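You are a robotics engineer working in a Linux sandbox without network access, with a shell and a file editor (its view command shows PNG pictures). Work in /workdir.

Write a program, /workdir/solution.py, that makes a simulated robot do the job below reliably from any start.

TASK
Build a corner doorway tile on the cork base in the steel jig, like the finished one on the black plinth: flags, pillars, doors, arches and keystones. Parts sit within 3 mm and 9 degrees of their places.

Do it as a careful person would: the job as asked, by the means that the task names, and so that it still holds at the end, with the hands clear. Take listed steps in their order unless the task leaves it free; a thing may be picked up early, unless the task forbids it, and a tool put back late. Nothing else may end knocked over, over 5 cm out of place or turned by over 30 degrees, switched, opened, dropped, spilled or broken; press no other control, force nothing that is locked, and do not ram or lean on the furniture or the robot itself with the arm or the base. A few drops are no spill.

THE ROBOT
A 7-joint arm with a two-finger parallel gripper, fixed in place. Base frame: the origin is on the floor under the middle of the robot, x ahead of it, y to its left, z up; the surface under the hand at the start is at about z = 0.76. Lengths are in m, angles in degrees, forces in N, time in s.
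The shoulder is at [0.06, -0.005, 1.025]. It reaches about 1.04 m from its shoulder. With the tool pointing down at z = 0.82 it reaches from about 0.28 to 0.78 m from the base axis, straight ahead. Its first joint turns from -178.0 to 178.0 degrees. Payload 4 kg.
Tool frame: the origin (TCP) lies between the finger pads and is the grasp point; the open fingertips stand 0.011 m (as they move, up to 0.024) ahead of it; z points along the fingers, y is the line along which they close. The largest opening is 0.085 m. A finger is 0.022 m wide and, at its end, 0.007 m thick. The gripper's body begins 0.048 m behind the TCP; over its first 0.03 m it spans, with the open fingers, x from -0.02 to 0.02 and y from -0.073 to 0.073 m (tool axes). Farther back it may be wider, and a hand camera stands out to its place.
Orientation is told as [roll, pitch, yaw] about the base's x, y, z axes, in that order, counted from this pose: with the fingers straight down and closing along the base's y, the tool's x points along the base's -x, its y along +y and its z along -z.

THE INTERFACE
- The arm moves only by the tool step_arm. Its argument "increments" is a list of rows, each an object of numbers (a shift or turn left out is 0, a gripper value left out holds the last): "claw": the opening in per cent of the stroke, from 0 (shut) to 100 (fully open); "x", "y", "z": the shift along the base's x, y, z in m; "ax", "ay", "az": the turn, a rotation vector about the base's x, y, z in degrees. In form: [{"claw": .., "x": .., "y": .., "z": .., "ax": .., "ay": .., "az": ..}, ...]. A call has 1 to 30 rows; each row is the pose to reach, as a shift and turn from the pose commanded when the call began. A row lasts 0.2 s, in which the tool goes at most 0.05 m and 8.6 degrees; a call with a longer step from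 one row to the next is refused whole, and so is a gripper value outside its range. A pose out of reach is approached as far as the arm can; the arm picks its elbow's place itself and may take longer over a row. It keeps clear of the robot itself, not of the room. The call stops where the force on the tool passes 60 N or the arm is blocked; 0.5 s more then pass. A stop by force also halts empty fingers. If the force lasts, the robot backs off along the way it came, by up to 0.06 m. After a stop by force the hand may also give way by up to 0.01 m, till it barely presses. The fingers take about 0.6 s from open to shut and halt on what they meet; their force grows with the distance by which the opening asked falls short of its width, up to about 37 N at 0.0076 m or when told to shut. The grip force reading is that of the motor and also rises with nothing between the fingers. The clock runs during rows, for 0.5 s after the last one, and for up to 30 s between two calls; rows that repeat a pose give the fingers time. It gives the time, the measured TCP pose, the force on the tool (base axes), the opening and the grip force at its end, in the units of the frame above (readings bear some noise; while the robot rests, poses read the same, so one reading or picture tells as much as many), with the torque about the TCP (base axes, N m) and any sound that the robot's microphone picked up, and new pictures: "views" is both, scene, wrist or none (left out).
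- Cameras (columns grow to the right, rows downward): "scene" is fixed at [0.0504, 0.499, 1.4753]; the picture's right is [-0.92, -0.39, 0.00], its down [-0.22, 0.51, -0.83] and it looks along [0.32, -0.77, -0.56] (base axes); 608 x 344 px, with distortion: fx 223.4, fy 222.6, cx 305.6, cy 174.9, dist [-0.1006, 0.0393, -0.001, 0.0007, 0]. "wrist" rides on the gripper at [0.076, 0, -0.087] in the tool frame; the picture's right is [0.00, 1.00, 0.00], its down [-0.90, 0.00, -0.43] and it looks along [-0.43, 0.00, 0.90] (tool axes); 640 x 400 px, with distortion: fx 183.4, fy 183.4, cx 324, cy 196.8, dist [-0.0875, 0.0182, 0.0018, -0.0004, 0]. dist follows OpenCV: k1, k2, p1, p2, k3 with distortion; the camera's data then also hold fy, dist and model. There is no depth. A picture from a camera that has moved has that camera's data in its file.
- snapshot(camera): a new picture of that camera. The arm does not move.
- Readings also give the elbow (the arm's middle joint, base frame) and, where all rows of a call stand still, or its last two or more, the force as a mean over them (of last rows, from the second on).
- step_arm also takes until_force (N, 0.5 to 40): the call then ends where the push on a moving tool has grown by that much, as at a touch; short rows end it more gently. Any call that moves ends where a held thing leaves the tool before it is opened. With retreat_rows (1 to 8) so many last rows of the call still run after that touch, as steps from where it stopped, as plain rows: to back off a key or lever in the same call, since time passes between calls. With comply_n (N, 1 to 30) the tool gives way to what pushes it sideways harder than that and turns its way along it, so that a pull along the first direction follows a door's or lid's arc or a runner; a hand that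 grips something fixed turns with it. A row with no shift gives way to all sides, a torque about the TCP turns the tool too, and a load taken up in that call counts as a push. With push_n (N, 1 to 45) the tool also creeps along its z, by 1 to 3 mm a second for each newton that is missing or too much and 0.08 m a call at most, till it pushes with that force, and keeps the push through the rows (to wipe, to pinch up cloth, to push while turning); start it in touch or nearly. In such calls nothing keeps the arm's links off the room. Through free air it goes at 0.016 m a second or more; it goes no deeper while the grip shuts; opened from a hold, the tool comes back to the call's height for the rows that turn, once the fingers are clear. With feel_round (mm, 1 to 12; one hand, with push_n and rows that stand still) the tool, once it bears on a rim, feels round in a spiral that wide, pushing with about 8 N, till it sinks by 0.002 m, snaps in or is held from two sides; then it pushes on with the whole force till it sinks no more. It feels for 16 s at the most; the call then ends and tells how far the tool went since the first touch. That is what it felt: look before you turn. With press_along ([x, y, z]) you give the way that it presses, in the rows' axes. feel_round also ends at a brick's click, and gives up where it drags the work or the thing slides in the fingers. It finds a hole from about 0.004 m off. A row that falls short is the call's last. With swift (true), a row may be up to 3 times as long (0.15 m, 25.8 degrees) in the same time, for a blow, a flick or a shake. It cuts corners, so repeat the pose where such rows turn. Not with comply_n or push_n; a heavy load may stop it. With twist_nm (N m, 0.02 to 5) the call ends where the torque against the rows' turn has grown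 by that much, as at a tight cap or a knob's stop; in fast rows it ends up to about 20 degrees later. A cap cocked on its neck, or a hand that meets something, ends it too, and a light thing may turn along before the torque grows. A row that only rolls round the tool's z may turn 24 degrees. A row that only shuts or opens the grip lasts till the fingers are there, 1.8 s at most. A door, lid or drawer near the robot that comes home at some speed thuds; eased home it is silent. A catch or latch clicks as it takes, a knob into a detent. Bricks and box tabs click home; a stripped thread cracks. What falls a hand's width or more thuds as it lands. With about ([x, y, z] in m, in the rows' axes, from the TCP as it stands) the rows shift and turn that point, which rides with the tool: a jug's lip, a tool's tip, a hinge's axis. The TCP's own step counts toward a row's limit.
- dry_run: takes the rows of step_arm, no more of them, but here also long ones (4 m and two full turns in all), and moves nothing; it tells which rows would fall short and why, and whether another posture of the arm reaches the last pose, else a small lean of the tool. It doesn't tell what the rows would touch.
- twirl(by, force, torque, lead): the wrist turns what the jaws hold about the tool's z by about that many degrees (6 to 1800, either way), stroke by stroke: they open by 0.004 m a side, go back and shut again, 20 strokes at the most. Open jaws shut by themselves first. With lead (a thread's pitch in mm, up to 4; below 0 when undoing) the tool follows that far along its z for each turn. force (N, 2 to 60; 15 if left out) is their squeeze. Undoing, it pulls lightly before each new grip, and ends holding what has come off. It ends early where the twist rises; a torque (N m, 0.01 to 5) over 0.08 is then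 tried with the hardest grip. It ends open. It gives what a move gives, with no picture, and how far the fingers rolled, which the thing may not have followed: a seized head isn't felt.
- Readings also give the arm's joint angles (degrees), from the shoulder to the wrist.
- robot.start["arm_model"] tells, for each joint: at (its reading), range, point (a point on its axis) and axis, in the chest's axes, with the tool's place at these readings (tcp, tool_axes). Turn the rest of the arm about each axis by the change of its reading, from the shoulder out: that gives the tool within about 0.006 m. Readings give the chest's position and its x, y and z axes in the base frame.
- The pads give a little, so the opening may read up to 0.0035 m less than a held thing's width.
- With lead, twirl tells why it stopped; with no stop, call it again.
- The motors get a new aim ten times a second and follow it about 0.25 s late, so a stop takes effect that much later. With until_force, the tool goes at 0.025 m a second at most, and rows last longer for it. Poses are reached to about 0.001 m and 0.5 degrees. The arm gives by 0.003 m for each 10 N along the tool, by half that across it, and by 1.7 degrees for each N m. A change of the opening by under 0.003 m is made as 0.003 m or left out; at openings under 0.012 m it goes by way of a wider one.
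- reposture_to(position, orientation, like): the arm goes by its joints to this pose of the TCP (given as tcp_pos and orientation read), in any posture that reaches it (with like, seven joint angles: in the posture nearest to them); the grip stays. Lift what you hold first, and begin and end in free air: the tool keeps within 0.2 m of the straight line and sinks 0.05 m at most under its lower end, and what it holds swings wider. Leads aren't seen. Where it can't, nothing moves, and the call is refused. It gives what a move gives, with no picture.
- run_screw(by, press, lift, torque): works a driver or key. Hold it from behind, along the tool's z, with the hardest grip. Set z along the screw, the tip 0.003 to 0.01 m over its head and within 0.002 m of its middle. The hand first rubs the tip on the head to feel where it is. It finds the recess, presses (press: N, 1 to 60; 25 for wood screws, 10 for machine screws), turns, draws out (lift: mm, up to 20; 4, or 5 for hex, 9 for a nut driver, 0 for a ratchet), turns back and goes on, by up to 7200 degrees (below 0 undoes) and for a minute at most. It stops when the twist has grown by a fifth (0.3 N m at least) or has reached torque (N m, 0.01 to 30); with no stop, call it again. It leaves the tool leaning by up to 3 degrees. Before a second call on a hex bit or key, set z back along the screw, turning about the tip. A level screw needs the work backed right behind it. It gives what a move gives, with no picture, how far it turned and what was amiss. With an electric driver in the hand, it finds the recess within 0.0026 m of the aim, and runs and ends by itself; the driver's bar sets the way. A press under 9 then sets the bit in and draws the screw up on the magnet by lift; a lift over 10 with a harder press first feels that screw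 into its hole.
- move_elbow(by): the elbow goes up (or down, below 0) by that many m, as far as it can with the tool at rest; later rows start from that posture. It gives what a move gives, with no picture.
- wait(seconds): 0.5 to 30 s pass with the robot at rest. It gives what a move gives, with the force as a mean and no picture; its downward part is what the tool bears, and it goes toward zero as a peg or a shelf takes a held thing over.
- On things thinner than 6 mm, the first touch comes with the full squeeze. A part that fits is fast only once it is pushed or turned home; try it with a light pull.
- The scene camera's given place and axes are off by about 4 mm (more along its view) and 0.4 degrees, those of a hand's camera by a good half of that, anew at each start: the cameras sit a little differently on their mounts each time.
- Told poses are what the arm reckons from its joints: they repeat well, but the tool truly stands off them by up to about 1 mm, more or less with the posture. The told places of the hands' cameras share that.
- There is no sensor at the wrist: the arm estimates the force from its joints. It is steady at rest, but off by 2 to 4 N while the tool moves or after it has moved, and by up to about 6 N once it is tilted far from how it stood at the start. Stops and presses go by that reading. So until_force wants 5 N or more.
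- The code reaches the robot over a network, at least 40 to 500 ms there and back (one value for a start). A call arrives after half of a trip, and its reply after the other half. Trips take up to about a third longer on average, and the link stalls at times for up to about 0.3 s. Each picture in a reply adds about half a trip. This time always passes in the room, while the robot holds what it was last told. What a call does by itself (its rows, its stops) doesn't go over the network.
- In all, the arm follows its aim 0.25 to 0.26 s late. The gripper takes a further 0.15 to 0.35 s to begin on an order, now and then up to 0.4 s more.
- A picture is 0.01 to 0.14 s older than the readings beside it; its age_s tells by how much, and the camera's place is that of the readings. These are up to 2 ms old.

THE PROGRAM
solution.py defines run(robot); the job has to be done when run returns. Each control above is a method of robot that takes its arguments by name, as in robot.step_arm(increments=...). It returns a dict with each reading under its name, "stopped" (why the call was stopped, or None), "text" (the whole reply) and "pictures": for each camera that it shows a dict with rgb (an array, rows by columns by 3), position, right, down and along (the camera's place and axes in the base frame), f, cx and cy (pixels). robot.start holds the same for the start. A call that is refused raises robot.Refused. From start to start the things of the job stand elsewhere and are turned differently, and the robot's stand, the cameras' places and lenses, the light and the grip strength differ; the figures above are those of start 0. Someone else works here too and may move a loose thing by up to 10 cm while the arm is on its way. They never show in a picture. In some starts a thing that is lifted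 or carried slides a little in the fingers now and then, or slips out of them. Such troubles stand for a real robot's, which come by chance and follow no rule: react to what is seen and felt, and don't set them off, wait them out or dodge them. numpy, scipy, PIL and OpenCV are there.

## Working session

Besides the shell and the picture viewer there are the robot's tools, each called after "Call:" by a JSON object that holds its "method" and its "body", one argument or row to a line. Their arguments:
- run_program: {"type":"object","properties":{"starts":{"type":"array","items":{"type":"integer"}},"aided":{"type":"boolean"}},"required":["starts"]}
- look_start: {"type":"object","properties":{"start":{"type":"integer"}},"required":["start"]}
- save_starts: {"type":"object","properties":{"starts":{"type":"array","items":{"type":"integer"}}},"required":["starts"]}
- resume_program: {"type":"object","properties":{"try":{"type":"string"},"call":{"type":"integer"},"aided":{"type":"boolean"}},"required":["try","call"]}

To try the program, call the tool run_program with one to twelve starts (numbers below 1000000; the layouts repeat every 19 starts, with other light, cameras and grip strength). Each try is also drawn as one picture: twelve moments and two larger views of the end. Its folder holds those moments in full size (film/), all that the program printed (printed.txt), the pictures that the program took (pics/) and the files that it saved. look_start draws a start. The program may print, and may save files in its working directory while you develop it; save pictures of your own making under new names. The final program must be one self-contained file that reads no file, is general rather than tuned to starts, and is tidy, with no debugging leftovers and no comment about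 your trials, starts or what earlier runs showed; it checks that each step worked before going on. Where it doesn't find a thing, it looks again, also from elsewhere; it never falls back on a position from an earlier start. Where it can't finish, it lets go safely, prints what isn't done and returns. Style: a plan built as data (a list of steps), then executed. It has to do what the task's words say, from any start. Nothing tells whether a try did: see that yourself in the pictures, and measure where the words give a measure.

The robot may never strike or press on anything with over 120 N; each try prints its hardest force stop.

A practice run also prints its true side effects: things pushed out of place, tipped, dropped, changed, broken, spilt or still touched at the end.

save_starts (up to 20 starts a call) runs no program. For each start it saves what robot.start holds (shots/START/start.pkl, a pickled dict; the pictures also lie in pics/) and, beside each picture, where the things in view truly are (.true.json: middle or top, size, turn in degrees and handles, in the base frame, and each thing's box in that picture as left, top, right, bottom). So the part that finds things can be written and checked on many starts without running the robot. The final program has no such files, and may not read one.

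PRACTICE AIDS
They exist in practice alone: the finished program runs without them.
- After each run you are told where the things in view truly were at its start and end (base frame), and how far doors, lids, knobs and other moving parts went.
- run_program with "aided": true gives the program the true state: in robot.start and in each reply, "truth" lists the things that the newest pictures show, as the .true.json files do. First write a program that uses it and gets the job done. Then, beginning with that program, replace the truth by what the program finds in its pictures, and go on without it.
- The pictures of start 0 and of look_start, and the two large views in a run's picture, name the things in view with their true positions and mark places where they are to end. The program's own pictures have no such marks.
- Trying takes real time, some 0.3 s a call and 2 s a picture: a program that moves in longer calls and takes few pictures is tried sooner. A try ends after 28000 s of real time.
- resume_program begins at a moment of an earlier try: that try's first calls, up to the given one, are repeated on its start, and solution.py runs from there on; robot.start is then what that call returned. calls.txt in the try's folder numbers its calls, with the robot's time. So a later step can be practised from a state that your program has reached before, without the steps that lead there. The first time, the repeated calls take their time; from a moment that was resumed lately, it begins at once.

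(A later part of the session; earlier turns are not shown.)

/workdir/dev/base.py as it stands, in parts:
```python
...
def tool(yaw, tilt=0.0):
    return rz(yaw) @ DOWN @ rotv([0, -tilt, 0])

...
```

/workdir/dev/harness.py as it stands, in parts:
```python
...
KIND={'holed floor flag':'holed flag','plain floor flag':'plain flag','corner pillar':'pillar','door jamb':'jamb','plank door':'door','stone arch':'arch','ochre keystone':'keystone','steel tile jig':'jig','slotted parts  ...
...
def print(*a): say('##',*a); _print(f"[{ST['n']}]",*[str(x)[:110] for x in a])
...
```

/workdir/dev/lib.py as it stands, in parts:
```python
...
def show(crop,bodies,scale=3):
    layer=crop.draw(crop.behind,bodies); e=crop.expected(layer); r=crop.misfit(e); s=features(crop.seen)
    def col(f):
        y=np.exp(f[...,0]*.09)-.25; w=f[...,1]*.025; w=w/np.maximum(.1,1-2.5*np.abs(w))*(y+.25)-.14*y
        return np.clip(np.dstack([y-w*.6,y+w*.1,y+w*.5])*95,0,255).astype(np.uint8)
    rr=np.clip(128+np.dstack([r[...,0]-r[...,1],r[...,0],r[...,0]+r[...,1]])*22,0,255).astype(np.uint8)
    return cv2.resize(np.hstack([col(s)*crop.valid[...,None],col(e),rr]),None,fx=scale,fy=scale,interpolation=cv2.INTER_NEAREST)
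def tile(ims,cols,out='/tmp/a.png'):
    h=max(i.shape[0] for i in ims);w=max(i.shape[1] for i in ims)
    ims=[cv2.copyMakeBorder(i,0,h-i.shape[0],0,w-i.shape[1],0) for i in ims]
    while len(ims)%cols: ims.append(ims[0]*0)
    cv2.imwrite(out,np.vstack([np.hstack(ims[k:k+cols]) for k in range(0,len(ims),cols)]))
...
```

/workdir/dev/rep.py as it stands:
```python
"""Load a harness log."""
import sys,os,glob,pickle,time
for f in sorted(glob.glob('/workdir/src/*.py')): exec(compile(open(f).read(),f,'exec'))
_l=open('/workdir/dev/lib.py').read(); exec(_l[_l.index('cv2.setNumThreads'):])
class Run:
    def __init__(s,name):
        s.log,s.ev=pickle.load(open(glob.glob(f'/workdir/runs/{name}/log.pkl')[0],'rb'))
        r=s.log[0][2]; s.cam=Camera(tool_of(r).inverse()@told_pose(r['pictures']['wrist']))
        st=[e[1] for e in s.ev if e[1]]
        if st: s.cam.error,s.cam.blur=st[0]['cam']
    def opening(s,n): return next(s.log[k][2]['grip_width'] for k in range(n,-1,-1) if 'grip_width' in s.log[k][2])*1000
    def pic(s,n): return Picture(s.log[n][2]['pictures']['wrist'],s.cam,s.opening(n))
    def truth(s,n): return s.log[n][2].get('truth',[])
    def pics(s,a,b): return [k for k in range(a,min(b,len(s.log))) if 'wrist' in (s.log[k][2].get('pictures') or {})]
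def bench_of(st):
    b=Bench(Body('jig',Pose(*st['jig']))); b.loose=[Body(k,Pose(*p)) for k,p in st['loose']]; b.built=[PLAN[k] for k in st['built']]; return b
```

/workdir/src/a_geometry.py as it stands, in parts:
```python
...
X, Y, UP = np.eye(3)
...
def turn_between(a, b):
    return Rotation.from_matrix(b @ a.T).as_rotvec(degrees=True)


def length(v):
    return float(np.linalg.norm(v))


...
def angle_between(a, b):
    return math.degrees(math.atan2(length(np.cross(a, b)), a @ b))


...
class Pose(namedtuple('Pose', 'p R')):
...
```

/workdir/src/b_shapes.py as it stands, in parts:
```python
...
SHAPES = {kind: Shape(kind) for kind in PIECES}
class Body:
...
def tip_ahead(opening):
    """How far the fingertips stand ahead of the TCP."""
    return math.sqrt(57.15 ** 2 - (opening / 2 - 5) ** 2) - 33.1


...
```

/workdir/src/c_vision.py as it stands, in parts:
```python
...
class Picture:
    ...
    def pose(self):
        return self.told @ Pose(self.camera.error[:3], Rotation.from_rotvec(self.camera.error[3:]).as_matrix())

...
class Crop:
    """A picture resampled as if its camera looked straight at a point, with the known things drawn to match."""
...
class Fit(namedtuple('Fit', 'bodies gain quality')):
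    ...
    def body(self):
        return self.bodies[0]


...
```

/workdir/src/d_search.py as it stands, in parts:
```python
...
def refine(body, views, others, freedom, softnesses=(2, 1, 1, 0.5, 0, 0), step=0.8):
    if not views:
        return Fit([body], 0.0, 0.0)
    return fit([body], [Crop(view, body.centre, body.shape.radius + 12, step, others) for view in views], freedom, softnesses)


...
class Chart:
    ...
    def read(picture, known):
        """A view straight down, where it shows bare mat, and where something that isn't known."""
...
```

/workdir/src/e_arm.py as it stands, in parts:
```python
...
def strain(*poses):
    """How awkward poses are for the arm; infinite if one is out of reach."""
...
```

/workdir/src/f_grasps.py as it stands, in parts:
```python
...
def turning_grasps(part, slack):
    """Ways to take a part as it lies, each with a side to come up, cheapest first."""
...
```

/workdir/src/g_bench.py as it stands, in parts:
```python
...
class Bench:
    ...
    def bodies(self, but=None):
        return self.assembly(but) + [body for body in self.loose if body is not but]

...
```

View /tmp/a.png

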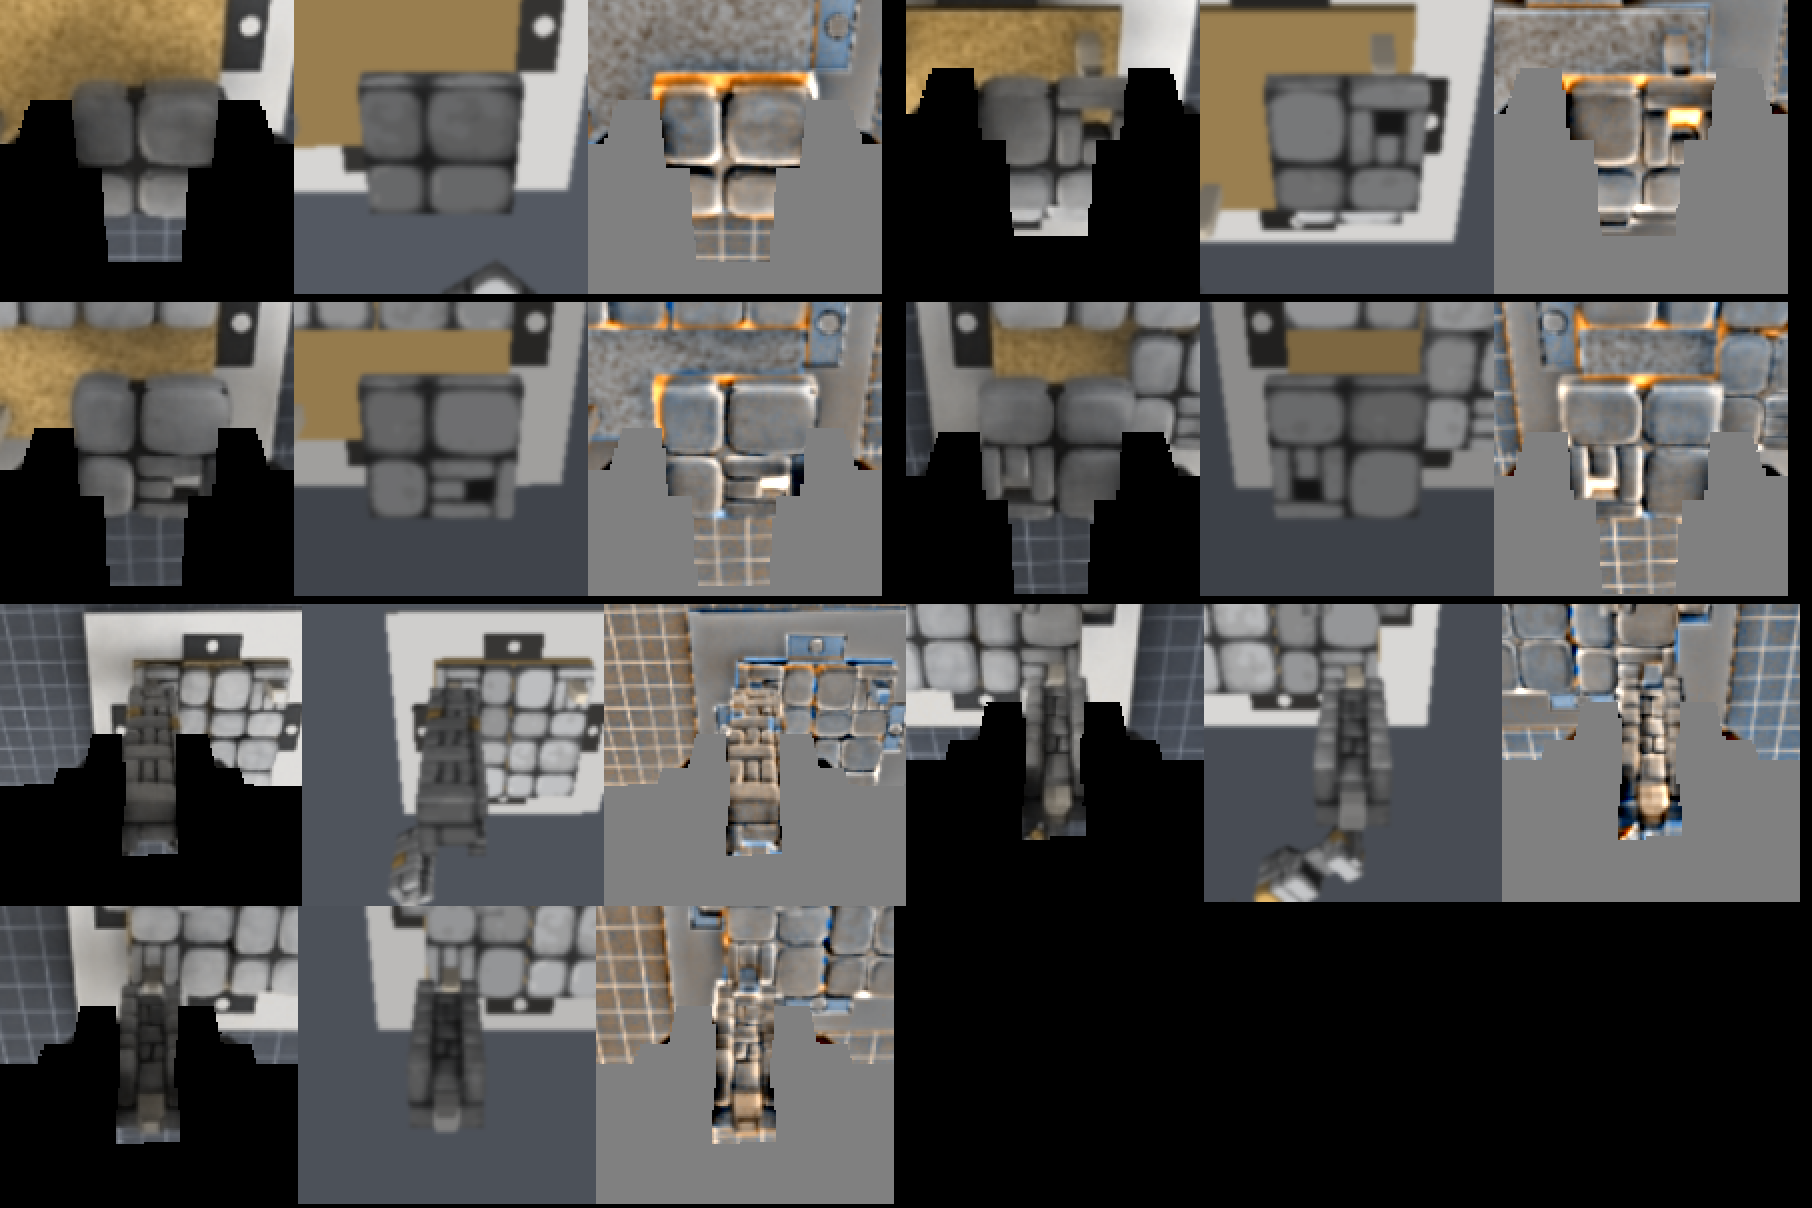

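```bash
cd /workdir; cut -c1-200 runs/014_start100/diag.txt | grep -v -e sits -e ' id ' -e ' jig q' | sed -n '2,140p'; sed -n '432,437p;764,768p' runs/014_start100/calls.txt | cut -c1-300
```

```text
[50 79s] == inner flag 0.0s at [-154.   35.    4.] r 670 up [0. 0. 1.] slack 7 direct
[54 111s]   examine q 0.74 moved [-0.3  0.5  0. ] 0.3 truth d [-1.7  0.4  0.3] yaw -0.1 tilt 0
[60 120s]   took w 36.7 hold-nominal [-0.2  0.   0.5]
[62 124s]   hold q 0.65 [-3.4  4.1] -1.5 to seat [-0.5  3.  20.7] truth d [-1.  -3.1  4.5] yaw -0.2 tilt 0
[66 129s]   hold q 0.61 [ 2.1 -3.3] 1.0 to seat [-0.8 -2.1  3.8] truth d [-0.8 -0.3  1.4] yaw 0.2 tilt 1
[73 155s]   FEEL 2.0 from [ 0.2 -0.3  2. ] went [-1.   0.5  3.5] 18s
[74 155s]   hold q 0.66 [-0.   0.4] -0.4 to seat [-0.4  0.9 -2. ] truth d [-1.3 -1.2  2.1] yaw 0.2 tilt 0
[83 172s] == first jamb flag 0.0s at [-113.  -90.    3.] r 543 up [0. 0. 1.] slack 7 direct
[87 181s]   examine q 0.74 moved [-0.3  0.2  0. ] 0.2 truth d [-1.8  0.6  0.3] yaw -0.7 tilt 0
[93 190s]   took w 36.7 hold-nominal [ 0.2 -0.  -0.6]
[95 197s]   hold q 0.44 [-2.4  3.5] 5.0 to seat [-0.7  2.6 30.2] truth d [-0.8 -2.4  5.1] yaw -0.3 tilt 0
[99 219s]   FEEL 1.5 from [ 0.1  0.  18.3] went [-0.4  0.5  0. ] 18s
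[100 219s]   hold q 0.57 [-2.8  2.9] -8.7 to seat [-0.9  2.7 15.5] truth d [-0.8 -6.   6.8] yaw -0.6 tilt 5
[106 244s]   FEEL 2.0 from [-0.1 -0.6 14.2] went [ 0.5 -0.8  0.2] 18s
[107 244s]   hold q 0.55 [0.3 0.1] 1.8 to seat [ 0.5 -1.1 14.4] truth d [-0.4 -5.   7.3] yaw -0.4 tilt 3
[114 259s]   FEEL 3.0 from [-0.   0.1 14.7] went [-5.2  0.8 21.2] 8s
[115 259s]   hold q 0.53 [ 4.1 -5.6] -7.9 to seat [-0.7  1.4 -1. ] truth d [-1.1 -0.8  2.4] yaw -0.0 tilt 0
[115 259s] ## first jamb flag: the first jamb flag does not go in as it is held
[152 317s] survey 9s cpu missing [] built 1 cam [-0.8  0.6  0.5 -0.  -0.1 -0. ] 0.65 [('key', 110, -111, 8, 0), ('jam', 147, -151, 28, 0), ('arc', 38, -124, 13, 0), ('arc', 200, -147, 13, 0), ('hol', 
[152 317s] == first jamb flag 0.0s at [-138.  -39.    4.] r 600 up [0. 0. 1.] slack 7 direct
[156 336s]   examine q 0.75 moved [-0.3  0.1  0. ] 0.2 truth d [-2.2  0.1  0.3] yaw -0.5 tilt 0
[159 341s]   took w 37.2 hold-nominal [ 0.4 -0.   0.1]
[161 346s]   hold q 0.5 [-4.7  5.7] 4.1 to seat [ 0.6  4.9 27.3] truth d [-1.1 -3.7  6.9] yaw 0.5 tilt 1
[166 370s]   FEEL 1.5 from [ 0.1  0.4 16. ] went [-0.2  0.2  0.3] 18s
[167 370s]   hold q 0.51 [-2.   1.3] -8.4 to seat [-0.7  2.5 14.6] truth d [-0.9 -6.4  7.7] yaw 0.4 tilt 3
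[167 370s] ## first jamb flag: the first jamb flag does not go in as it is held
[170 378s] ## first jamb flag: stopped in row 5: the held thing left the tool; the commanded pose is now the measured one
[171 380s] ## first jamb flag: the holed flag is not in the fingers as it should be
[203 426s] survey 6s cpu missing [] built 1 cam [-0.8  0.6  0.5 -0.  -0.1 -0. ] 0.65 [('key', 110, -111, 8, 0), ('jam', 147, -151, 28, 0), ('arc', 38, -124, 13, 0), ('arc', 200, -148, 13, 0), ('hol', 
[203 426s] == first jamb flag 0.0s at [-139.  -36.    4.] r 603 up [0. 0. 1.] slack 7 direct
[207 442s]   examine q 0.75 moved [-0.2  0.2  0. ] 0.3 truth d [-2.2 -0.   0.3] yaw -0.9 tilt 0
[213 451s]   took w 36.7 hold-nominal [-0.6 -0.   0.2]
[215 455s]   hold q 0.44 [-3.   3.7] 5.2 to seat [ 0.5  2.6 29.9] truth d [-1.2 -2.7  4.5] yaw -0.3 tilt 1
[218 468s]   FEEL 1.5 from [-0.6  1.2 17.1] went [-0.7  1.3 19.1] 9s
[219 468s]   hold q 0.52 [ 2.8 -4.2] -5.0 to seat [-0.9 -0.1  1.5] truth d [-0.6  0.   0.7] yaw 0.3 tilt 4
[228 486s] == second jamb flag 0.0s at [-91. 118.   4.] r 711 up [0. 0. 1.] slack 7 direct
[232 492s]   examine q 0.74 moved [-0.2  0.1  0. ] 0.1 truth d [-1.8  0.3  0.3] yaw -0.1 tilt 0
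[235 497s]   took w 36.7 hold-nominal [-0.4 -0.   0.7]
[237 502s]   hold q 0.58 [0.9 1. ] 8.7 to seat [ 0.4  0.9 32.6] truth d [-2.2  0.1  0.7] yaw 0.1 tilt 4
[243 510s]   hold q 0.71 [-0.5  0.1] -5.4 to seat [-0.4  0.6  0.9] truth d [-1.2  0.2  1.1] yaw 0.3 tilt 5
[251 524s] == corner flag 0.3s at [-187.  126.    3.] r 764 up [0. 0. 1.] slack 7 turn: close [1. 0. 0.] slants 10 10 -> up [0. 0. 1.] at [-152.  -39.    3.]
[255 533s]   examine q 0.68 moved [-0.5 -0.3  0. ] 0.4 truth d [-1.9  0.6  0.3] yaw -0.0 tilt 0
[258 539s]   took w 36.7 hold-nominal [-0.4  0.   0.4]
[260 545s]   hold q 0.54 [ 5.1 -0.7] 8.6 to seat [135.   53.4  -0.1] truth d [-2.7  5.5 -4.3] yaw -0.1 tilt 7
[264 552s] == corner flag 0.0s at [-152.  -39.    3.] r 607 up [0. 0. 1.] slack 7 direct
[268 559s]   examine q 0.78 moved [-2.2  4.2  0. ] 0.6 truth d [-1.5  0.1  0.3] yaw -0.4 tilt 0
[268 559s] == corner flag 0.0s at [-150.  -44.    3.] r 603 up [0. 0. 1.] slack 7 direct
[272 564s]   examine q 0.78 moved [-0.1  0.1  0. ] 0.0 truth d [-1.4 -0.1  0.3] yaw -0.4 tilt 0
[275 570s]   took w 36.7 hold-nominal [0.3 0.  0.1]
[277 574s]   hold q 0.68 [-4.   5.3] -4.3 to seat [ 3.3 -0.4 28.9] truth d [-5.2  0.4  5.7] yaw -0.3 tilt 0
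[283 597s]   FEEL 1.5 from [-0.3 -0.1 16.7] went [-3.3 -0.8 15.4] 15s
[284 597s]   hold q 0.61 [  8.5 -12.5] 6.3 to seat [-5.2 -0.  13.9] truth d [ 3.3  0.2 -6.4] yaw -0.5 tilt 4
[289 620s]   FEEL 2.0 from [-0.2 -0.2 13.1] went [ 0.  -0.2  0.1] 18s
[290 620s]   hold q 0.58 [ 0.6 -0.4] 4.3 to seat [-5.3  0.2 13.4] truth d [ 3.9  0.7 -6.9] yaw 0.2 tilt 2
[297 646s]   FEEL 3.0 from [ 1.4 -0.3 13.3] went [0.8 5.2 0.7] 18s
[298 646s]   hold q 0.51 [-2.9  2.2] -10.1 to seat [ 0.1  2.7 10.3] truth d [ 1.2  0.5 -4.3] yaw -0.4 tilt 6
[298 646s] ## corner flag: the corner flag does not go in as it is held
[333 694s] survey 7s cpu missing [] built 4 cam [-0.8  0.6  0.5 -0.  -0.1 -0. ] 0.65 [('key', 110, -118, 8, 0), ('jam', 144, -161, 28, 0), ('arc', 38, -125, 13, 0), ('arc', 196, -162, 13, 0), ('hol', 
[333 694s] == corner pillar 0.0s at [ 259. -140.   38.] r 409 up [0. 0. 1.] slack 7 direct
[337 707s]   examine q 0.65 moved [0.1 0.6 0. ] 0.4 truth d [-1.5  0.9  0.4] yaw -0.2 tilt 0
[343 717s]   took w 18.9 hold-nominal [0.4 0.  0.5]
[345 723s]   hold q 0.49 [ 7.6 14.2] 19.3 to seat [-12.3  -0.8   8.1] truth d [-2.6  1.   1. ] yaw 0.1 tilt 19
[345 723s] ## corner pillar: the corner pillar does not go in as it is held
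[382 780s] survey 5s cpu missing [] built 4 cam [-0.8  0.6  0.5 -0.  -0.1 -0. ] 0.65 [('key', 114, -119, 8, 0), ('jam', 147, -162, 28, 0), ('arc', 41, -126, 13, 0), ('arc', 200, -163, 13, 0), ('hol', 
[382 780s] == corner pillar 0.0s at [-141.  -25.   38.] r 608 up [0. 0. 1.] slack 7 direct
[387 796s]   examine q 0.64 moved [-0.1  0.5  0. ] 0.4 truth d [-1.7  0.   0.4] yaw 0.7 tilt 0
[393 806s]   took w 19.2 hold-nominal [-0.4  0.   0. ]
[395 809s]   hold q 0.54 [-3.3  4.7] 2.0 to seat [ 3.5  0.6 19.4] truth d [-4.4 -0.2  4.8] yaw 1.1 tilt 0
[398 818s]   FEEL 1.5 from [ 1.1 -0.3  5.5] went [-0.7  0.5 10.3] 5s
[399 818s]   hold q 0.5 [ 0.6 -1. ] 0.1 to seat [ 1.1  0.2 -3.8] truth d [-4.2  0.1  3.9] yaw 0.9 tilt 2
[408 833s] == first jamb 0.0s at [ 147. -162.   28.] r 381 up [0. 0. 1.] slack 7 direct
[412 841s]   examine q 0.72 moved [-0.   0.3  0. ] 0.3 truth d [-2.1  0.7  0.2] yaw -0.1 tilt 0
[415 847s]   took w 18.9 hold-nominal [-0.3  0.   0.3]
[417 852s]   hold q 0.46 [-0.9  8. ] -4.4 to seat [ 1.7  0.6 14.4] truth d [-0.6  0.6 -1.6] yaw -0.0 tilt 1
[420 873s]   FEEL 1.5 from [0.9 0.3 2.3] went [-0.1 -0.2  0.1] 18s
[421 873s]   hold q 0.35 [ 0.9 -1. ] -0.9 to seat [0.1 0.2 3. ] truth d [-1.   0.2 -3.4] yaw 0.1 tilt 3
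[428 899s]   FEEL 2.0 from [0.5 0.3 3.5] went [-1.1  1.4 -0.1] 18s
[429 899s]   hold q 0.37 [ 0.6 -0.9] -0.7 to seat [0.3 0.2 4.9] truth d [-0.6  0.7 -3.8] yaw 0.4 tilt 5
[433 921s]   FEEL 3.0 from [0.3 0.2 4.9] went [1.1 2.9 0.3] 17s
[434 921s]   hold q 0.33 [-0.3  0.1] -1.2 to seat [-0.1  1.6  4.5] truth d [-0.7  0.4 -3.5] yaw 0.3 tilt 4
[434 921s] ## first jamb: the first jamb does not go in as it is held
[435 927s] ## first jamb: the arm fell short
[471 979s] survey 5s cpu missing [] built 5 cam [-0.8  0.6  0.5 -0.  -0.1 -0. ] 0.65 [('key', 117, -109, 8, 0), ('arc', 45, -119, 13, 0), ('arc', 205, -148, 13, 0), ('hol', 220, -31, 9, 0), ('jam', 37
[471 979s] == first jamb 0.0s at [130.  44.  28.] r 576 up [0. 0. 1.] slack 7 direct
[475 992s]   examine q 0.69 moved [-0.   0.5  0. ] 0.1 truth d [-2.5  0.7  0.2] yaw 0.2 tilt 0
[478 998s]   took w 18.9 hold-nominal [0.2 0.  0. ]
[480 1002s]   hold q 0.54 [-3.5  4.6] 0.3 to seat [ 3.6  0.3 19.7] truth d [-4.6  0.2  4.4] yaw 0.0 tilt 0
[484 1013s]   FEEL 1.5 from [-0.8  0.6  7.3] went [-2.8  0.2 12.1] 6s
[485 1013s]   hold q 0.42 [-0.  -0.6] -1.2 to seat [ 2.3  0.8 -4.1] truth d [-5.2 -0.5  4.1] yaw 0.2 tilt 1
[491 1019s]   hold q 0.49 [0.1 0.7] 2.6 to seat [ 2.8  0.3 -2.6] truth d [-5.1  0.3  5.4] yaw 0.0 tilt 1
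[498 1027s]   hold q 0.48 [ 0.6 -1.2] -2.7 to seat [ 1.3  0.2 -1. ] truth d [-4.   0.7  3.9] yaw 0.3 tilt 1
[508 1045s] == second jamb 0.0s at [ 378. -158.   28.] r 397 up [0. 0. 1.] slack 7 direct
[513 1057s]   examine q 0.70 moved [-0.4  0.4  0. ] 0.1 truth d [-0.4  1.3  0.2] yaw 0.1 tilt 0
[517 1064s]   took w 19.2 hold-nominal [-0.1  0.  -0.3]
[520 1076s]   hold q 0.41 [ 4.  -5.8] -2.7 to seat [-0.5 -3.6 29. ] truth d [-0.6  4.2 -4.5] yaw 0.1 tilt 0
[523 1083s]   FEEL 1.5 from [ 0.3 -0.5 18.2] went [ 1.2  0.4 11.6] 4s
[524 1083s]   hold q 0.41 [ 1.9 -2.3] -1.0 to seat [ 0.1 -4.5  9.2] truth d [-0.7  6.  -7.7] yaw 0.2 tilt 3
[524 1083s] ## second jamb: the second jamb does not go in as it is held
[560 1140s] survey 5s cpu missing [] built 6 cam [-0.8  0.6  0.5 -0.  -0.1 -0. ] 0.65 [('key', 116, -106, 8, 0), ('arc', 45, -119, 13, 0), ('arc', 206, -142, 13, 0), ('hol', 217, -25, 9, 0), ('key', -
[560 1140s] == second jamb 0.0s at [-145.  -39.   28.] r 604 up [0. 0. 1.] slack 7 direct
[564 1155s]   examine q 0.65 moved [-0.4  0.1  0. ] 0.3 truth d [-2.2  0.5  0.2] yaw 0.7 tilt 0
[567 1161s]   took w 19.2 hold-nominal [-0.3  0.  -0.2]
[569 1165s]   hold q 0.48 [ 2.1 -3.1] -2.3 to seat [ 0.2 -2.5 26.8] truth d [-1.   3.2 -3.6] yaw -0.1 tilt 1
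[573 1189s]   FEEL 1.5 from [-0.6 -1.   3.6] went [-0.   0.   0.1] 18s
[574 1189s]   hold q 0.3 [ 4.  -5.1] -1.7 to seat [-1.  -4.9  8.9] truth d [-1.2  6.3 -8.6] yaw -0.2 tilt 3
[574 1189s] ## second jamb: the second jamb does not go in as it is held
[611 1247s] survey 6s cpu missing [] built 6 cam [-0.8  0.6  0.5 -0.  -0.1 -0. ] 0.65 [('key', 116, -106, 8, 0), ('arc', 45, -119, 13, 0), ('arc', 206, -142, 13, 0), ('hol', 217, -25, 9, 0), ('key', -
[611 1247s] == second jamb 0.0s at [-145.  -39.   28.] r 603 up [0. 0. 1.] slack 7 direct
[615 1262s]   examine q 0.65 moved [-0.3  0.3  0. ] 0.4 truth d [-2.1  0.3  0.2] yaw 0.8 tilt 0
[621 1272s]   took w 18.9 hold-nominal [0.9 0.  0.5]
[623 1276s]   hold q 0.51 [ 1.8 -2.7] -1.8 to seat [ 0.1 -1.9 26.6] truth d [-0.7  2.5 -2.3] yaw 0.2 tilt 0
[629 1302s]   FEEL 1.5 from [-0.2 -1.3  2.8] went [ 0.1 -0.1  0.1] 18s
[630 1302s]   hold q 0.46 [ 0.9 -1.3] 0.0 to seat [-0.2 -2.3  4.2] truth d [-1.6  3.9 -3.9] yaw -0.6 tilt 2
[636 1326s]   FEEL 2.0 from [ 0.5 -0.4  4.3] went [0.7 0.3 0. ] 18s
[637 1326s]   hold q 0.41 [ 2.3 -1.4] 5.6 to seat [-0.7 -5.2  6. ] truth d [-1.   5.9 -5.4] yaw 0.1 tilt 1
[644 1343s]   FEEL 3.0 from [-0.7  0.5  5.8] went [-5.3  3.8  0.6] 8s
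[645 1343s] ## second jamb: the jig is not where it was
[717 1502s] survey 599s cpu missing ['holed flag', 'jamb', 'arch'] built 2 cam [ 1.9 -4.7 11.6  0.1 -0.1 -0. ] 1.85 [('hol', 367, -146, 9, 0), ('pla', 334, -442, 4, 180), ('hol', 585, -154, 4, 180), (
[717 1502s] == inner flag 0.2s at [ 334. -442.    4.] r 737 up [ 0.  0. -1.] slack 7 turn: close [-1. -0. -0.] slants 30 60 -> up [0. 1. 0.] at [ 217. -296.   18.]
[722 1517s]   examine q 0.55 moved [ 0.8 -2.9  0. ] 0.0 truth d [408.  216.4  12.3] yaw 6.8 tilt 0
[727 1527s] ## inner flag: the plain flag is not in the fingers as it should be
[762 1579s]   examine q 0.70 moved [-8.5 -1.1  0. ] 0.8 truth d [416.5 217.4  12.3] yaw 6.1 tilt 0
[766 1624s] ## inner flag: the arm fell short
[798 1674s]   examine q 0.68 moved [-0.8 -0.2  0. ] 0.6 truth d [417.3 217.6  12.3] yaw 5.4 tilt 0
[803 1721s] ## inner flag: the arm fell short
[836 1774s]   examine q 0.69 moved [0.3 0.1 0. ] 0.5 truth d [417.  217.5  12.3] yaw 5.9 tilt 0
[841 1819s] ## inner flag: the arm fell short
[874 1868s]   examine q 0.69 moved [0.  0.2 0. ] 0.0 truth d [417.  217.3  12.3] yaw 5.9 tilt 0
[879 1914s] ## inner flag: the arm fell short
[912 1963s]   examine q 0.68 moved [-0.1 -0.2  0. ] 0.2 truth d [417.1 217.6  12.3] yaw 5.7 tilt 0
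[917 2009s] ## inner flag: the arm fell short
[950 2059s]   examine q 0.68 moved [-0.   0.1  0. ] 0.2 truth d [417.1 217.5  12.3] yaw 5.5 tilt 0
[955 2105s] ## inner flag: the arm fell short
[988 2156s]   examine q 0.68 moved [0.1 0.3 0. ] 0.4 truth d [417.  217.2  12.3] yaw 5.9 tilt 0
[993 2201s] ## inner flag: the arm fell short
[1026 2250s]   examine q 0.69 moved [-0.  -0.3  0. ] 0.1 truth d [417.  217.5  12.3] yaw 5.7 tilt 0
[1031 2296s] ## inner flag: the arm fell short
[1063 2344s]   examine q 0.69 moved [0.  0.1 0. ] 0.1 truth d [417.  217.4  12.3] yaw 5.8 tilt 0
[1068 2389s] ## inner flag: the arm fell short
432 903.5 s step_arm
433 920.9 s step_arm
434 921.3 s snapshot
435 926.9 s step_arm
436 928.6 s step_arm
437 929.7 s step_arm
764 1621.1 s step_arm
765 1621.6 s snapshot
766 1624.5 s step_arm
767 1625.6 s step_arm
768 1633.1 s step_arm
```

View /workdir/runs/014_start100/film.png

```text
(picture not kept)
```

```bash
cd /workdir; cat > /tmp/v.py <<'E'
exec(open('/workdir/dev/rep.py').read())
R=Run('014_start202'); ims=[]
for n in (471,473,481,565):
    if 'pictures' in R.log[n][2] and R.log[n][2]['pictures']:
        im=R.log[n][2]['pictures']['wrist']['rgb'][80:340,200:450,::-1]; ims.append(cv2.resize(np.clip(im*1.6,0,255).astype(np.uint8),None,fx=2,fy=2,interpolation=cv2.INTER_CUBIC))
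for e in R.ev:
    if e[0]=='examine' and e[1]['n']==473:
        b=bench_of(e[1]); d=Body(e[2][0],Pose(*e[2][1])); o=[x for x in b.bodies() if length(x.centre-d.centre)>5]
        for n in (471,473):
            ims.append(cv2.resize(show(Crop(R.pic(n),d.centre,55,.7,o),[d],1),None,fx=1,fy=1))
tile(ims,3)
print(R.truth(481)[:2])
for k,(name,kw,r) in enumerate(R.log):
    if kw.get('until_force') and r['stopped']: print(k,len(kw['increments']),np.array(r['ft_force']),r['stopped'][:60])
print(R.log[104][2]['text'])
E
export OMP_NUM_THREADS=1 OPENBLAS_NUM_THREADS=1; python3 /tmp/v.py; grep -n "until_force" dev/*.py | head
```

```text
[{'name': 'holed floor flag', 'centre': [0.441, -0.236, 0.776], 'size': [0.037, 0.037, 0.009], 'yaw': -133.0, 'tilt': 0, 'foot_top_z': [0.772, 0.781]}, {'name': 'holed floor flag', 'centre': [0.416, -0.263, 0.776], 'size': [0.037, 0.037, 0.009], 'yaw': 137.0, 'tilt': 0, 'foot_top_z': [0.772, 0.781]}]
62 5 [0.1 0.5 2.2] stopped in row 5: the force on the tool changed by as much a
66 3 [ 0.  -0.7  3.1] stopped in row 3: the force on the tool changed by as much a
89 4 [0.5 0.1 3.3] stopped in row 4: the force on the tool changed by as much a
103 8 [-0.3 -3.1  0.8] stopped in row 6: the force on the tool changed by as much a
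111 2 [-1.  -3.1  1.7] stopped in row 2: the force on the tool changed by as much a
119 2 [ 2.5 -2.9  0. ] stopped in row 2: the force on the tool changed by as much a
147 7 [ 1.1 -0.1  1.7] stopped in row 5: the force on the tool changed by as much a
155 2 [ 0.5 -0.2  2.5] stopped in row 2: the force on the tool changed by as much a
163 2 [-0.3  0.2  1.3] stopped in row 2: the force on the tool changed by as much a
166 4 [ 1.6 -2.8  2.1] stopped in row 2: the force on the tool changed by as much a
262 6 [2.4 0.5 2.5] stopped in row 5: the force on the tool changed by as much a
270 4 [-1.3 -0.9  1.3] stopped in row 4: the force on the tool changed by as much a
278 4 [-0.6  0.2  2.2] stopped in row 2: the force on the tool changed by as much a
281 5 [-0.4 -0.7  1.9] stopped in row 2: the force on the tool changed by as much a
355 5 [0.7 0.  2.1] stopped in row 5: the force on the tool changed by as much a
377 4 [ 0.5 -0.9  2.6] stopped in row 4: the force on the tool changed by as much a
391 7 [ 1.1 -2.5  1.6] stopped in row 5: the force on the tool changed by as much a
396 11 [0.5 0.5 2.8] stopped in row 8: the force on the tool changed by as much a
441 7 [ 1.  -1.   1.1] stopped in row 5: the force on the tool changed by as much a
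449 3 [ 1.  -1.9  1.8] stopped in row 3: the force on the tool changed by as much a
457 2 [-0.1 -0.7  1.6] stopped in row 2: the force on the tool changed by as much a
485 12 [ 0.5 -1.8  3. ] stopped in row 8: the force on the tool changed by as much a
568 12 [-0.9 -0.1  2.7] stopped in row 8: the force on the tool changed by as much a
time_s: 194.4
tcp_pos: [0.4291, -0.2854, 0.7973]
orientation: [0.1, -9.3, 134.3]
ft_force: [-5.4, 1.0, 10.2]
mean force: [-2.25, 0.01, 9.02]
torque: [0.21, 0.39, -0.13]
grip_width: 0.0367
gripper_force: 41.8
joint angles: [-27.7, 45.2, 17.9, 91.1, -16.0, 55.8, 6.2]
elbow: [0.323, -0.1438, 1.3199]
joints allow a turn about the tool's z of: [220.0, -230.0]
the tool went since the first touch: [0.0001, -0.0002, -0.0108]
chest position: [-0.0003, 0.0005, 1.0249]
chest axes: [[1.0, 0.0, 0.0003], [0.0, 1.0, -0.0001], [-0.0003, 0.0001, 1.0]]
dev/ex4.py:59:        a.go(a.p - [0, 0, lift + 0.004], step=0.005, until_force=8)
dev/ex5.py:35:            a.go([a.p[0], a.p[1], q[2] - 0.003], step=0.005, until_force=f)
dev/ex6.py:30:        a.go([a.p[0], a.p[1], q[2] - 0.003], step=0.005, until_force=6)
dev/ex6.py:41:                a.go([a.p[0], a.p[1], q[2] - 0.003], step=0.005, until_force=6)
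dev/ex6.py:44:                a.go([a.p[0], a.p[1], q[2] - 0.003], step=0.005, until_force=6)
dev/ex6.py:48:            a.go(a.p * [1, 1, 0] + [0, 0, q[2] + 0.028], step=0.005, until_force=5)
dev/ex7.py:77:        a.go([a.p[0], a.p[1], q[2] - 0.003], step=0.005, until_force=6)
dev/ex8.py:41:        a.go([a.p[0], a.p[1], 0.90]); a.go([p[0], p[1], 0.89], R1, claw=min(100, (w + 0.012) / 0.00085)); a.go(p + [0, 0, 0.03], R1); a.go(p, R1, step=0.01, until_force=8)
dev/ex8.py:47:        a.go([q[0], q[1], 0.89], R2); a.go(q + [0, 0, 0.01], R2); a.go(q - [0, 0, 0.003], R2, step=0.005, until_force=6)
dev/fake.py:43:    def step_arm(s,increments,until_force=None,**kw):
```

View /tmp/a.png

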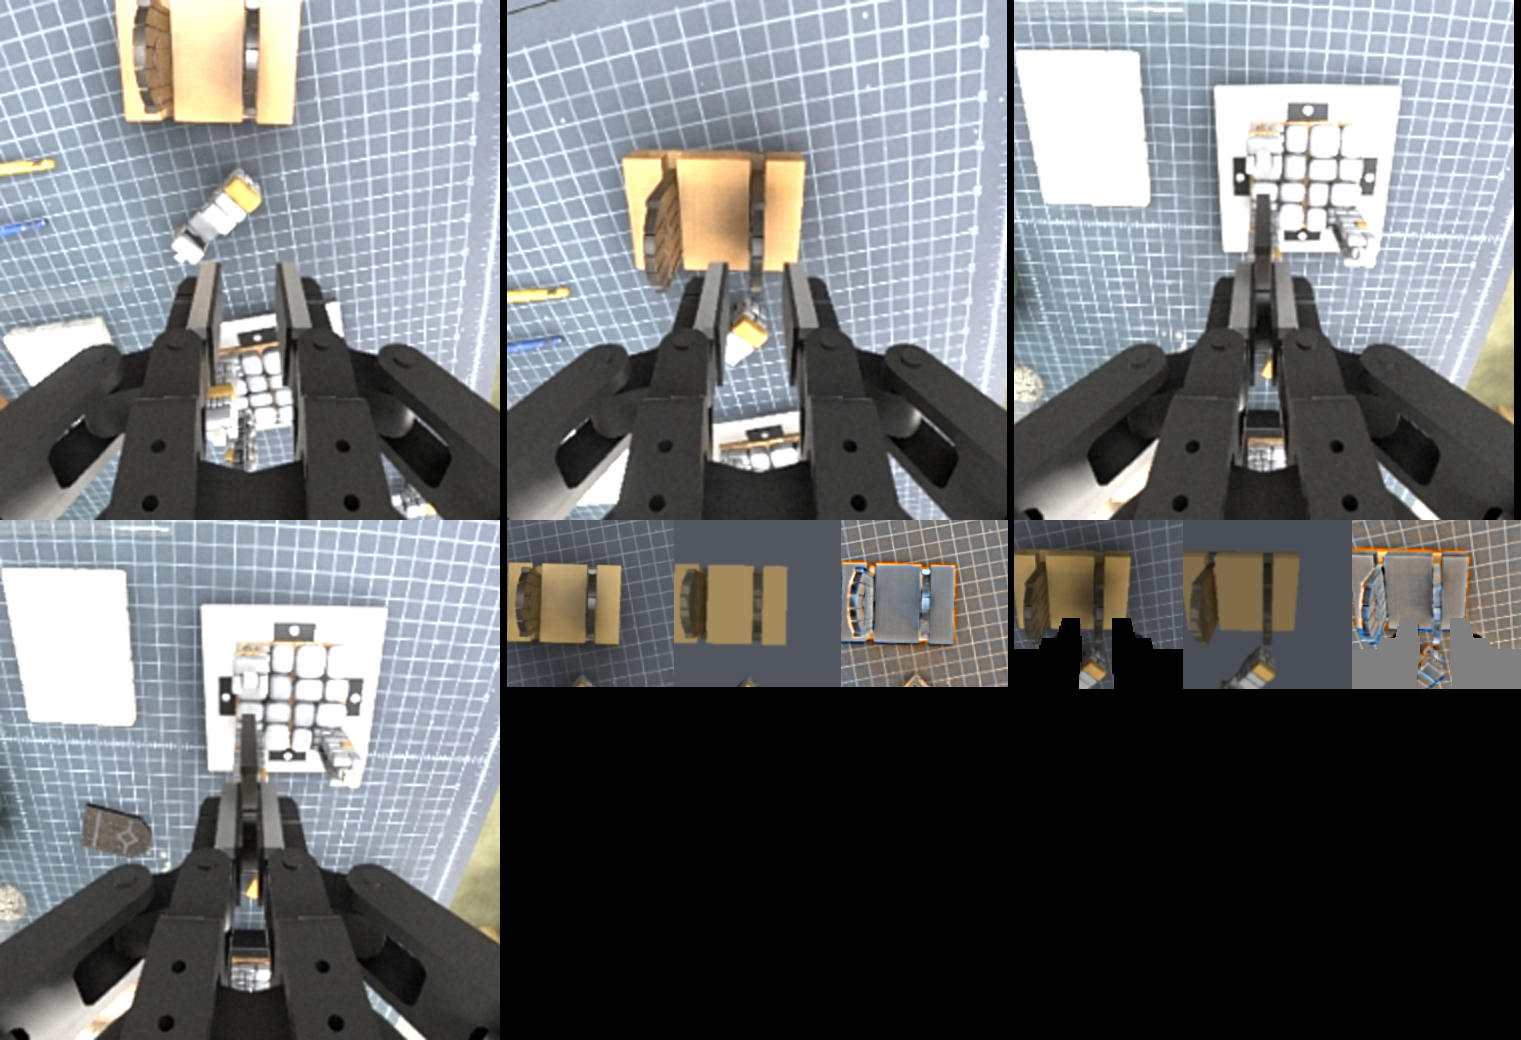

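```bash
cd /workdir; cat > /tmp/v.py <<'E'
exec(open('/workdir/dev/rep.py').read())
for name in ('014_start202','014_start107','014_start100','014_start200'):
  R=Run(name); prev=None
  for e in R.ev:
    if e[0]=='examine': prev=e
    if e[0]=='hold' and prev and e[1]['n']<700:
        prev=None
        n=e[1]['n']; p=R.pic(n); b=bench_of(e[1]); h=Body(e[1]['held'][0],p.tool@Pose(*e[1]['held'][1]))
        x,y,z=p.tool.R.T
        pivot=p.tool.p+z*(tip_ahead(R.opening(n))-(3 if 'flag' in h.kind else 10))
        if 'flag' in h.kind: pivot=pivot
        fr=np.array([np.r_[z,0,0,0],np.r_[np.cross(y,h.centre-pivot),y]]).T
        f=refine(h,[p],b.bodies(),fr,(2,1.5,1,.5,0,0,0),.5); q0=refine(h,[p],b.bodies(),fr,(),.5)
        t=min([t for t in R.truth(n) if KIND.get(t['name'])==h.kind],key=lambda t:length(np.array(t['centre'])*1000-h.centre))
        print(name[-3:],n,h.kind,f'q {q0.quality:.2f} {f.quality:.2f}','foot',(p.tool.R.T@(f.body.pose.p-h.pose.p))[[0,2]],f'{turn_between(h.pose.R,f.body.pose.R)@y:.1f}','| true',(p.tool.R.T@(np.array(t['centre'])*1000-h.centre)),t['tilt'])
E
export OMP_NUM_THREADS=1 OPENBLAS_NUM_THREADS=1; python3 /tmp/v.py
```

```text
202 59 plain flag q 0.44 0.60 foot [ 0.45 -3.34] 5.2 | true [-1.84  0.76 -1.44] 1
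202 87 holed flag q 0.64 0.70 foot [-0.34 -1.56] -2.7 | true [-1.14  1.08 -0.74] 0
202 101 holed flag q 0.41 0.52 foot [ 0.78 -1.01] 9.7 | true [-0.58  1.08 -0.55] 0
202 142 holed flag q 0.61 0.62 foot [-0.15  0.08] -2.0 | true [ 1.01  1.25 -0.82] 1
202 258 holed flag q 0.57 0.57 foot [ 0.06 -0.49] 0.5 | true [-0.31  0.54 -0.32] 0
202 325 pillar q 0.52 0.56 foot [-0.3   1.14] -0.3 | true [ 0.31  0.48 -0.56] 0
202 350 jamb q 0.45 0.51 foot [-0.69  2.77] -1.3 | true [ 0.18 -0.1   0.89] 0
202 375 jamb q 0.62 0.65 foot [ 0.66 -0.38] 2.2 | true [ 0.43  0.81 -0.03] 1
202 389 jamb q 0.48 0.51 foot [-0.57 -1.61] -1.0 | true [-1.35  1.54  0.11] 0
202 439 jamb q 0.49 0.51 foot [-0.37 -1.04] -0.7 | true [-0.9   1.26 -0.85] 0
202 481 door q 0.22 0.24 foot [ 0.08 -2.13] 0.1 | true [ 0.32  0.77 -0.23] 0
202 565 door q 0.24 0.24 foot [ 0.28 -1.87] 0.4 | true [ 0.68  0.35 -0.42] 0
107 59 plain flag q 0.53 0.57 foot [ 0.46 -1.25] 4.7 | true [-0.3   0.17 -0.33] 0
107 88 holed flag q 0.60 0.63 foot [ 0.01 -1.09] 0.1 | true [ 0.08 -0.06 -1.13] 0
107 108 holed flag q 0.52 0.52 foot [0.48 0.7 ] 6.6 | true [ 1.7   0.35 -0.78] 0
107 133 holed flag q 0.53 0.61 foot [-0.16  1.73] -2.0 | true [ 1.43 -0.07 -0.32] 0
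107 204 holed flag q 0.61 0.61 foot [-0.07  0.25] -0.7 | true [ 0.95 -0.08 -1.26] 0
107 218 holed flag q 0.53 0.55 foot [0.17 0.09] 1.5 | true [-0.32  0.61 -0.24] 0
107 278 pillar q 0.49 0.57 foot [-0.78  1.83] -0.8 | true [ 1.1   0.86 -0.55] 1
107 301 jamb q 0.41 0.44 foot [0.28 1.98] 0.5 | true [0.63 1.09 0.13] 0
107 325 jamb q 0.56 0.60 foot [0.19 1.52] 0.6 | true [ 0.76  0.62 -0.04] 0
107 342 jamb q 0.45 0.47 foot [-0.26  1.  ] -0.5 | true [ 0.4   0.45 -0.73] 0
107 409 jamb q 0.40 0.46 foot [-0.08  2.24] -0.1 | true [ 1.46  0.79 -0.19] 0
107 433 door q 0.29 0.29 foot [-0.95  0.39] -1.2 | true [ 0.14  0.56 -0.53] 0
107 483 door q 0.27 0.27 foot [-0.34  0.48] -0.4 | true [ 0.2   0.09 -1.18] 0
100 62 plain flag q 0.44 0.63 foot [ 0.36 -2.85] 3.9 | true [-1.56  1.3  -0.87] 0
100 95 holed flag q 0.28 0.45 foot [ 0.66 -1.06] 9.0 | true [-1.41  0.89 -1.28] 0
100 161 holed flag q 0.16 0.47 foot [ 0.86 -2.36] 9.8 | true [-2.41  1.   -1.64] 1
100 215 holed flag q 0.16 0.44 foot [ 0.86 -2.12] 9.7 | true [-1.64  1.37 -1.13] 1
100 237 holed flag q 0.39 0.53 foot [ 0.86 -0.87] 9.0 | true [-2.84 -1.44 -0.33] 4
100 260 holed flag q 0.32 0.60 foot [0.79 3.83] 6.5 | true [-1.13  0.01  3.92] 7
100 277 holed flag q 0.60 0.62 foot [ 0.17 -1.05] 1.3 | true [ 1.55  0.16 -0.95] 0
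100 345 pillar q 0.02 0.09 foot [-2.91  2.98] -3.0 | true [10.28  0.88 13.9 ] 19
100 395 pillar q 0.49 0.54 foot [-0.09 -1.38] -0.1 | true [ 0.91  0.25 -0.34] 0
100 417 jamb q -0.12 0.33 foot [-0.17  6.21] -0.3 | true [-0.01  0.56  9.79] 1
100 480 jamb q 0.50 0.52 foot [-1.49 -0.72] -2.7 | true [ 1.31  0.51 -0.19] 0
100 520 jamb q 0.44 0.48 foot [-0.49 -1.62] -0.9 | true [-1.56  0.97 -1.07] 0
100 569 jamb q 0.44 0.47 foot [-0.77 -1.72] -1.4 | true [-2.11  0.99  0.12] 1
100 623 jamb q 0.49 0.53 foot [-0.93 -1.56] -1.6 | true [-1.61  0.76 -0.65] 0
200 59 plain flag q 0.65 0.65 foot [0.28 0.79] 3.2 | true [ 1.1  -0.65 -0.57] 1
```

```bash
cd /workdir; cat > /tmp/v.py <<'E'
exec(open('/workdir/dev/rep.py').read())
R=Run('014_start100')
for n in (435,766):
    name,kw,r=R.log[n]; print(n,len(kw['increments']),kw['increments'][-1]); print(R.log[n-2][2]['tcp_pos'],R.log[n-2][2]['joint angles']); print(r['text'])
R=Run('014_start202')
st=[e for e in R.ev if e[0]=='survey'][-1][1]; b=bench_of(st)
for d in b.loose:
    if d.kind=='door':
        print(d.centre,d.pose.R[2]); t=time.time(); G=list(turning_grasps(d,7)); print(len(G),time.time()-t)
        for g,up in G[:400:40]:
            tool=d.pose@g.tool; print(up,g.tool.R[:,1],g.tool.p,round(angle_between(tool.R[:,2],-UP)),round(angle_between(g.tool.R[:,2],-up)),strain(tool))
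print(SHAPES['door'].rests)
E
export OMP_NUM_THREADS=1 OPENBLAS_NUM_THREADS=1; python3 /tmp/v.py
```

```text
435 19 {'x': -0.10942118293012465, 'y': -0.012571434449225307, 'z': 0.014355534784310408, 'ax': -0.15820410703266352, 'ay': 1.7603844065773324, 'az': 84.26769852830856}
[0.2611, -0.5507, 0.838] [-47.8, 53.0, 39.4, 72.0, -27.1, 65.0, -87.9]
time_s: 926.9
tcp_pos: [0.1442, -0.5607, 0.8468]
orientation: [0.8, 8.1, 89.1]
ft_force: [-0.2, -1.0, -1.2]
torque: [-0.18, 0.0, -0.13]
grip_width: 0.0189
gripper_force: 42.7
joint angles: [-70.9, 41.2, 15.9, 87.0, -11.8, 45.6, -0.9]
elbow: [0.1459, -0.2651, 1.34]
joints allow a turn about the tool's z of: [210.0, -230.0]
chest position: [-0.0002, 0.0001, 1.0247]
chest axes: [[1.0, 0.0, 0.0], [0.0, 1.0, 0.0], [0.0, 0.0, 1.0]]
766 8 {'x': 0.01349437623415315, 'y': -0.06464408378923246, 'z': 0.0006362692866168799, 'ax': 0.06663371365509596, 'ay': -0.07806580203673179, 'az': 45.165367043260694}
[0.6559, -0.295, 0.9404] [-24.5, 56.4, 6.8, 34.9, -5.6, 88.9, -43.7]
time_s: 1624.5
tcp_pos: [0.6664, -0.3511, 0.941]
orientation: [-0.2, 0.2, 147.6]
ft_force: [0.6, 0.8, 1.3]
torque: [-0.26, 0.07, -0.01]
grip_width: 0.0852
gripper_force: 0.0
joint angles: [-30.2, 71.1, 4.8, 2.2, -4.9, 106.5, -2.1]
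elbow: [0.4018, -0.2049, 1.161]
out of reach, approached as far as the arm can: row 7 (row 7: joint 4 at its end (1 is at the shoulder); short by 0.004 m and 2.0 degrees)
joints allow a turn about the tool's z of: [170.0, -170.0]
chest position: [-0.0002, 0.0001, 1.0247]
chest axes: [[1.0, 0.0, 0.0], [0.0, 1.0, 0.0], [0.0, 0.0, 1.0]]
[735.15 -76.99 762.8 ] [ 0. -1.  0.]
1186 0.1301422119140625
[0. 0. 1.] [1. 0. 0.] [  0.   -21.96  34.29] 40 50 0.14630198489320306
[0. 0. 1.] [1. 0. 0.] [  0.   -20.66  48.94] 50 40 0.2862333713265801
[0. 0. 1.] [-1. -0. -0.] [  0.   -21.96  45.94] 50 40 0.7013616353091652
[-0. -1. -0.] [1. 0. 0.] [  0.   -21.22  26.45] 0 0 0.4069211386490199
[-0. -1. -0.] [1. 0. 0.] [  0.   -21.51  25.71] 10 10 0.924257612099131
[-0. -1. -0.] [1. 0. 0.] [  0.   -21.51  31.71] 10 10 0.8046618620401311
[-0. -1. -0.] [1. 0. 0.] [  0.   -21.51  18.19] 10 10 0.3142573974562366
[-0. -1. -0.] [1. 0. 0.] [  0.   -21.51  13.71] 10 10 1.2914938409298906
[-0. -1. -0.] [0. 0. 1.] [  0.22 -19.88  29.45] 10 10 0.006044628953008674
[-0. -1. -0.] [1. 0. 0.] [  0.   -22.72  44.45] 0 0 0.3877849087869214
[712.38 -59.74 781.8 ] [-1.  0.  0.]
7504 0.2790806293487549
[0. 0. 1.] [-0. -1. -0.] [-6.16  0.   32.88] 40 50 0.23067082120736282
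[0. 0. 1.] [0. 1. 0.] [-8.06  0.   38.84] 50 40 0.8888903631809608
[0. 0. 1.] [0. 1. 0.] [-10.06   0.    29.84] 50 40 0.8746898792914666
[0. 0. 1.] [-0. -1. -0.] [-13.06   0.    29.84] 50 40 0.38923259028201074
[0. 0. 1.] [-0. -1. -0.] [-4.86  0.   44.88] 40 50 0.22621808735380847
[0. 0. 1.] [-0. -1. -0.] [-18.66   0.    41.88] 40 50 0.20409910421787522
[0. 0. 1.] [0. 1. 0.] [-11.66   0.    47.88] 40 50 0.4821061099609664
[0. 0. 1.] [-0. -1. -0.] [-19.49   0.    41.45] 30 60 0.16306479906111648
[0. 0. 1.] [-0. -1. -0.] [-10.49   0.    47.45] 30 60 0.17727062343518532
[0. 0. 1.] [-0. -1. -0.] [-6.16  0.   53.88] 40 50 0.21858045386664962
[array([0., 0., 1.]), array([ 1., -0., -0.]), array([-0.,  1., -0.]), array([-0., -1., -0.]), array([-1., -0., -0.])]
```

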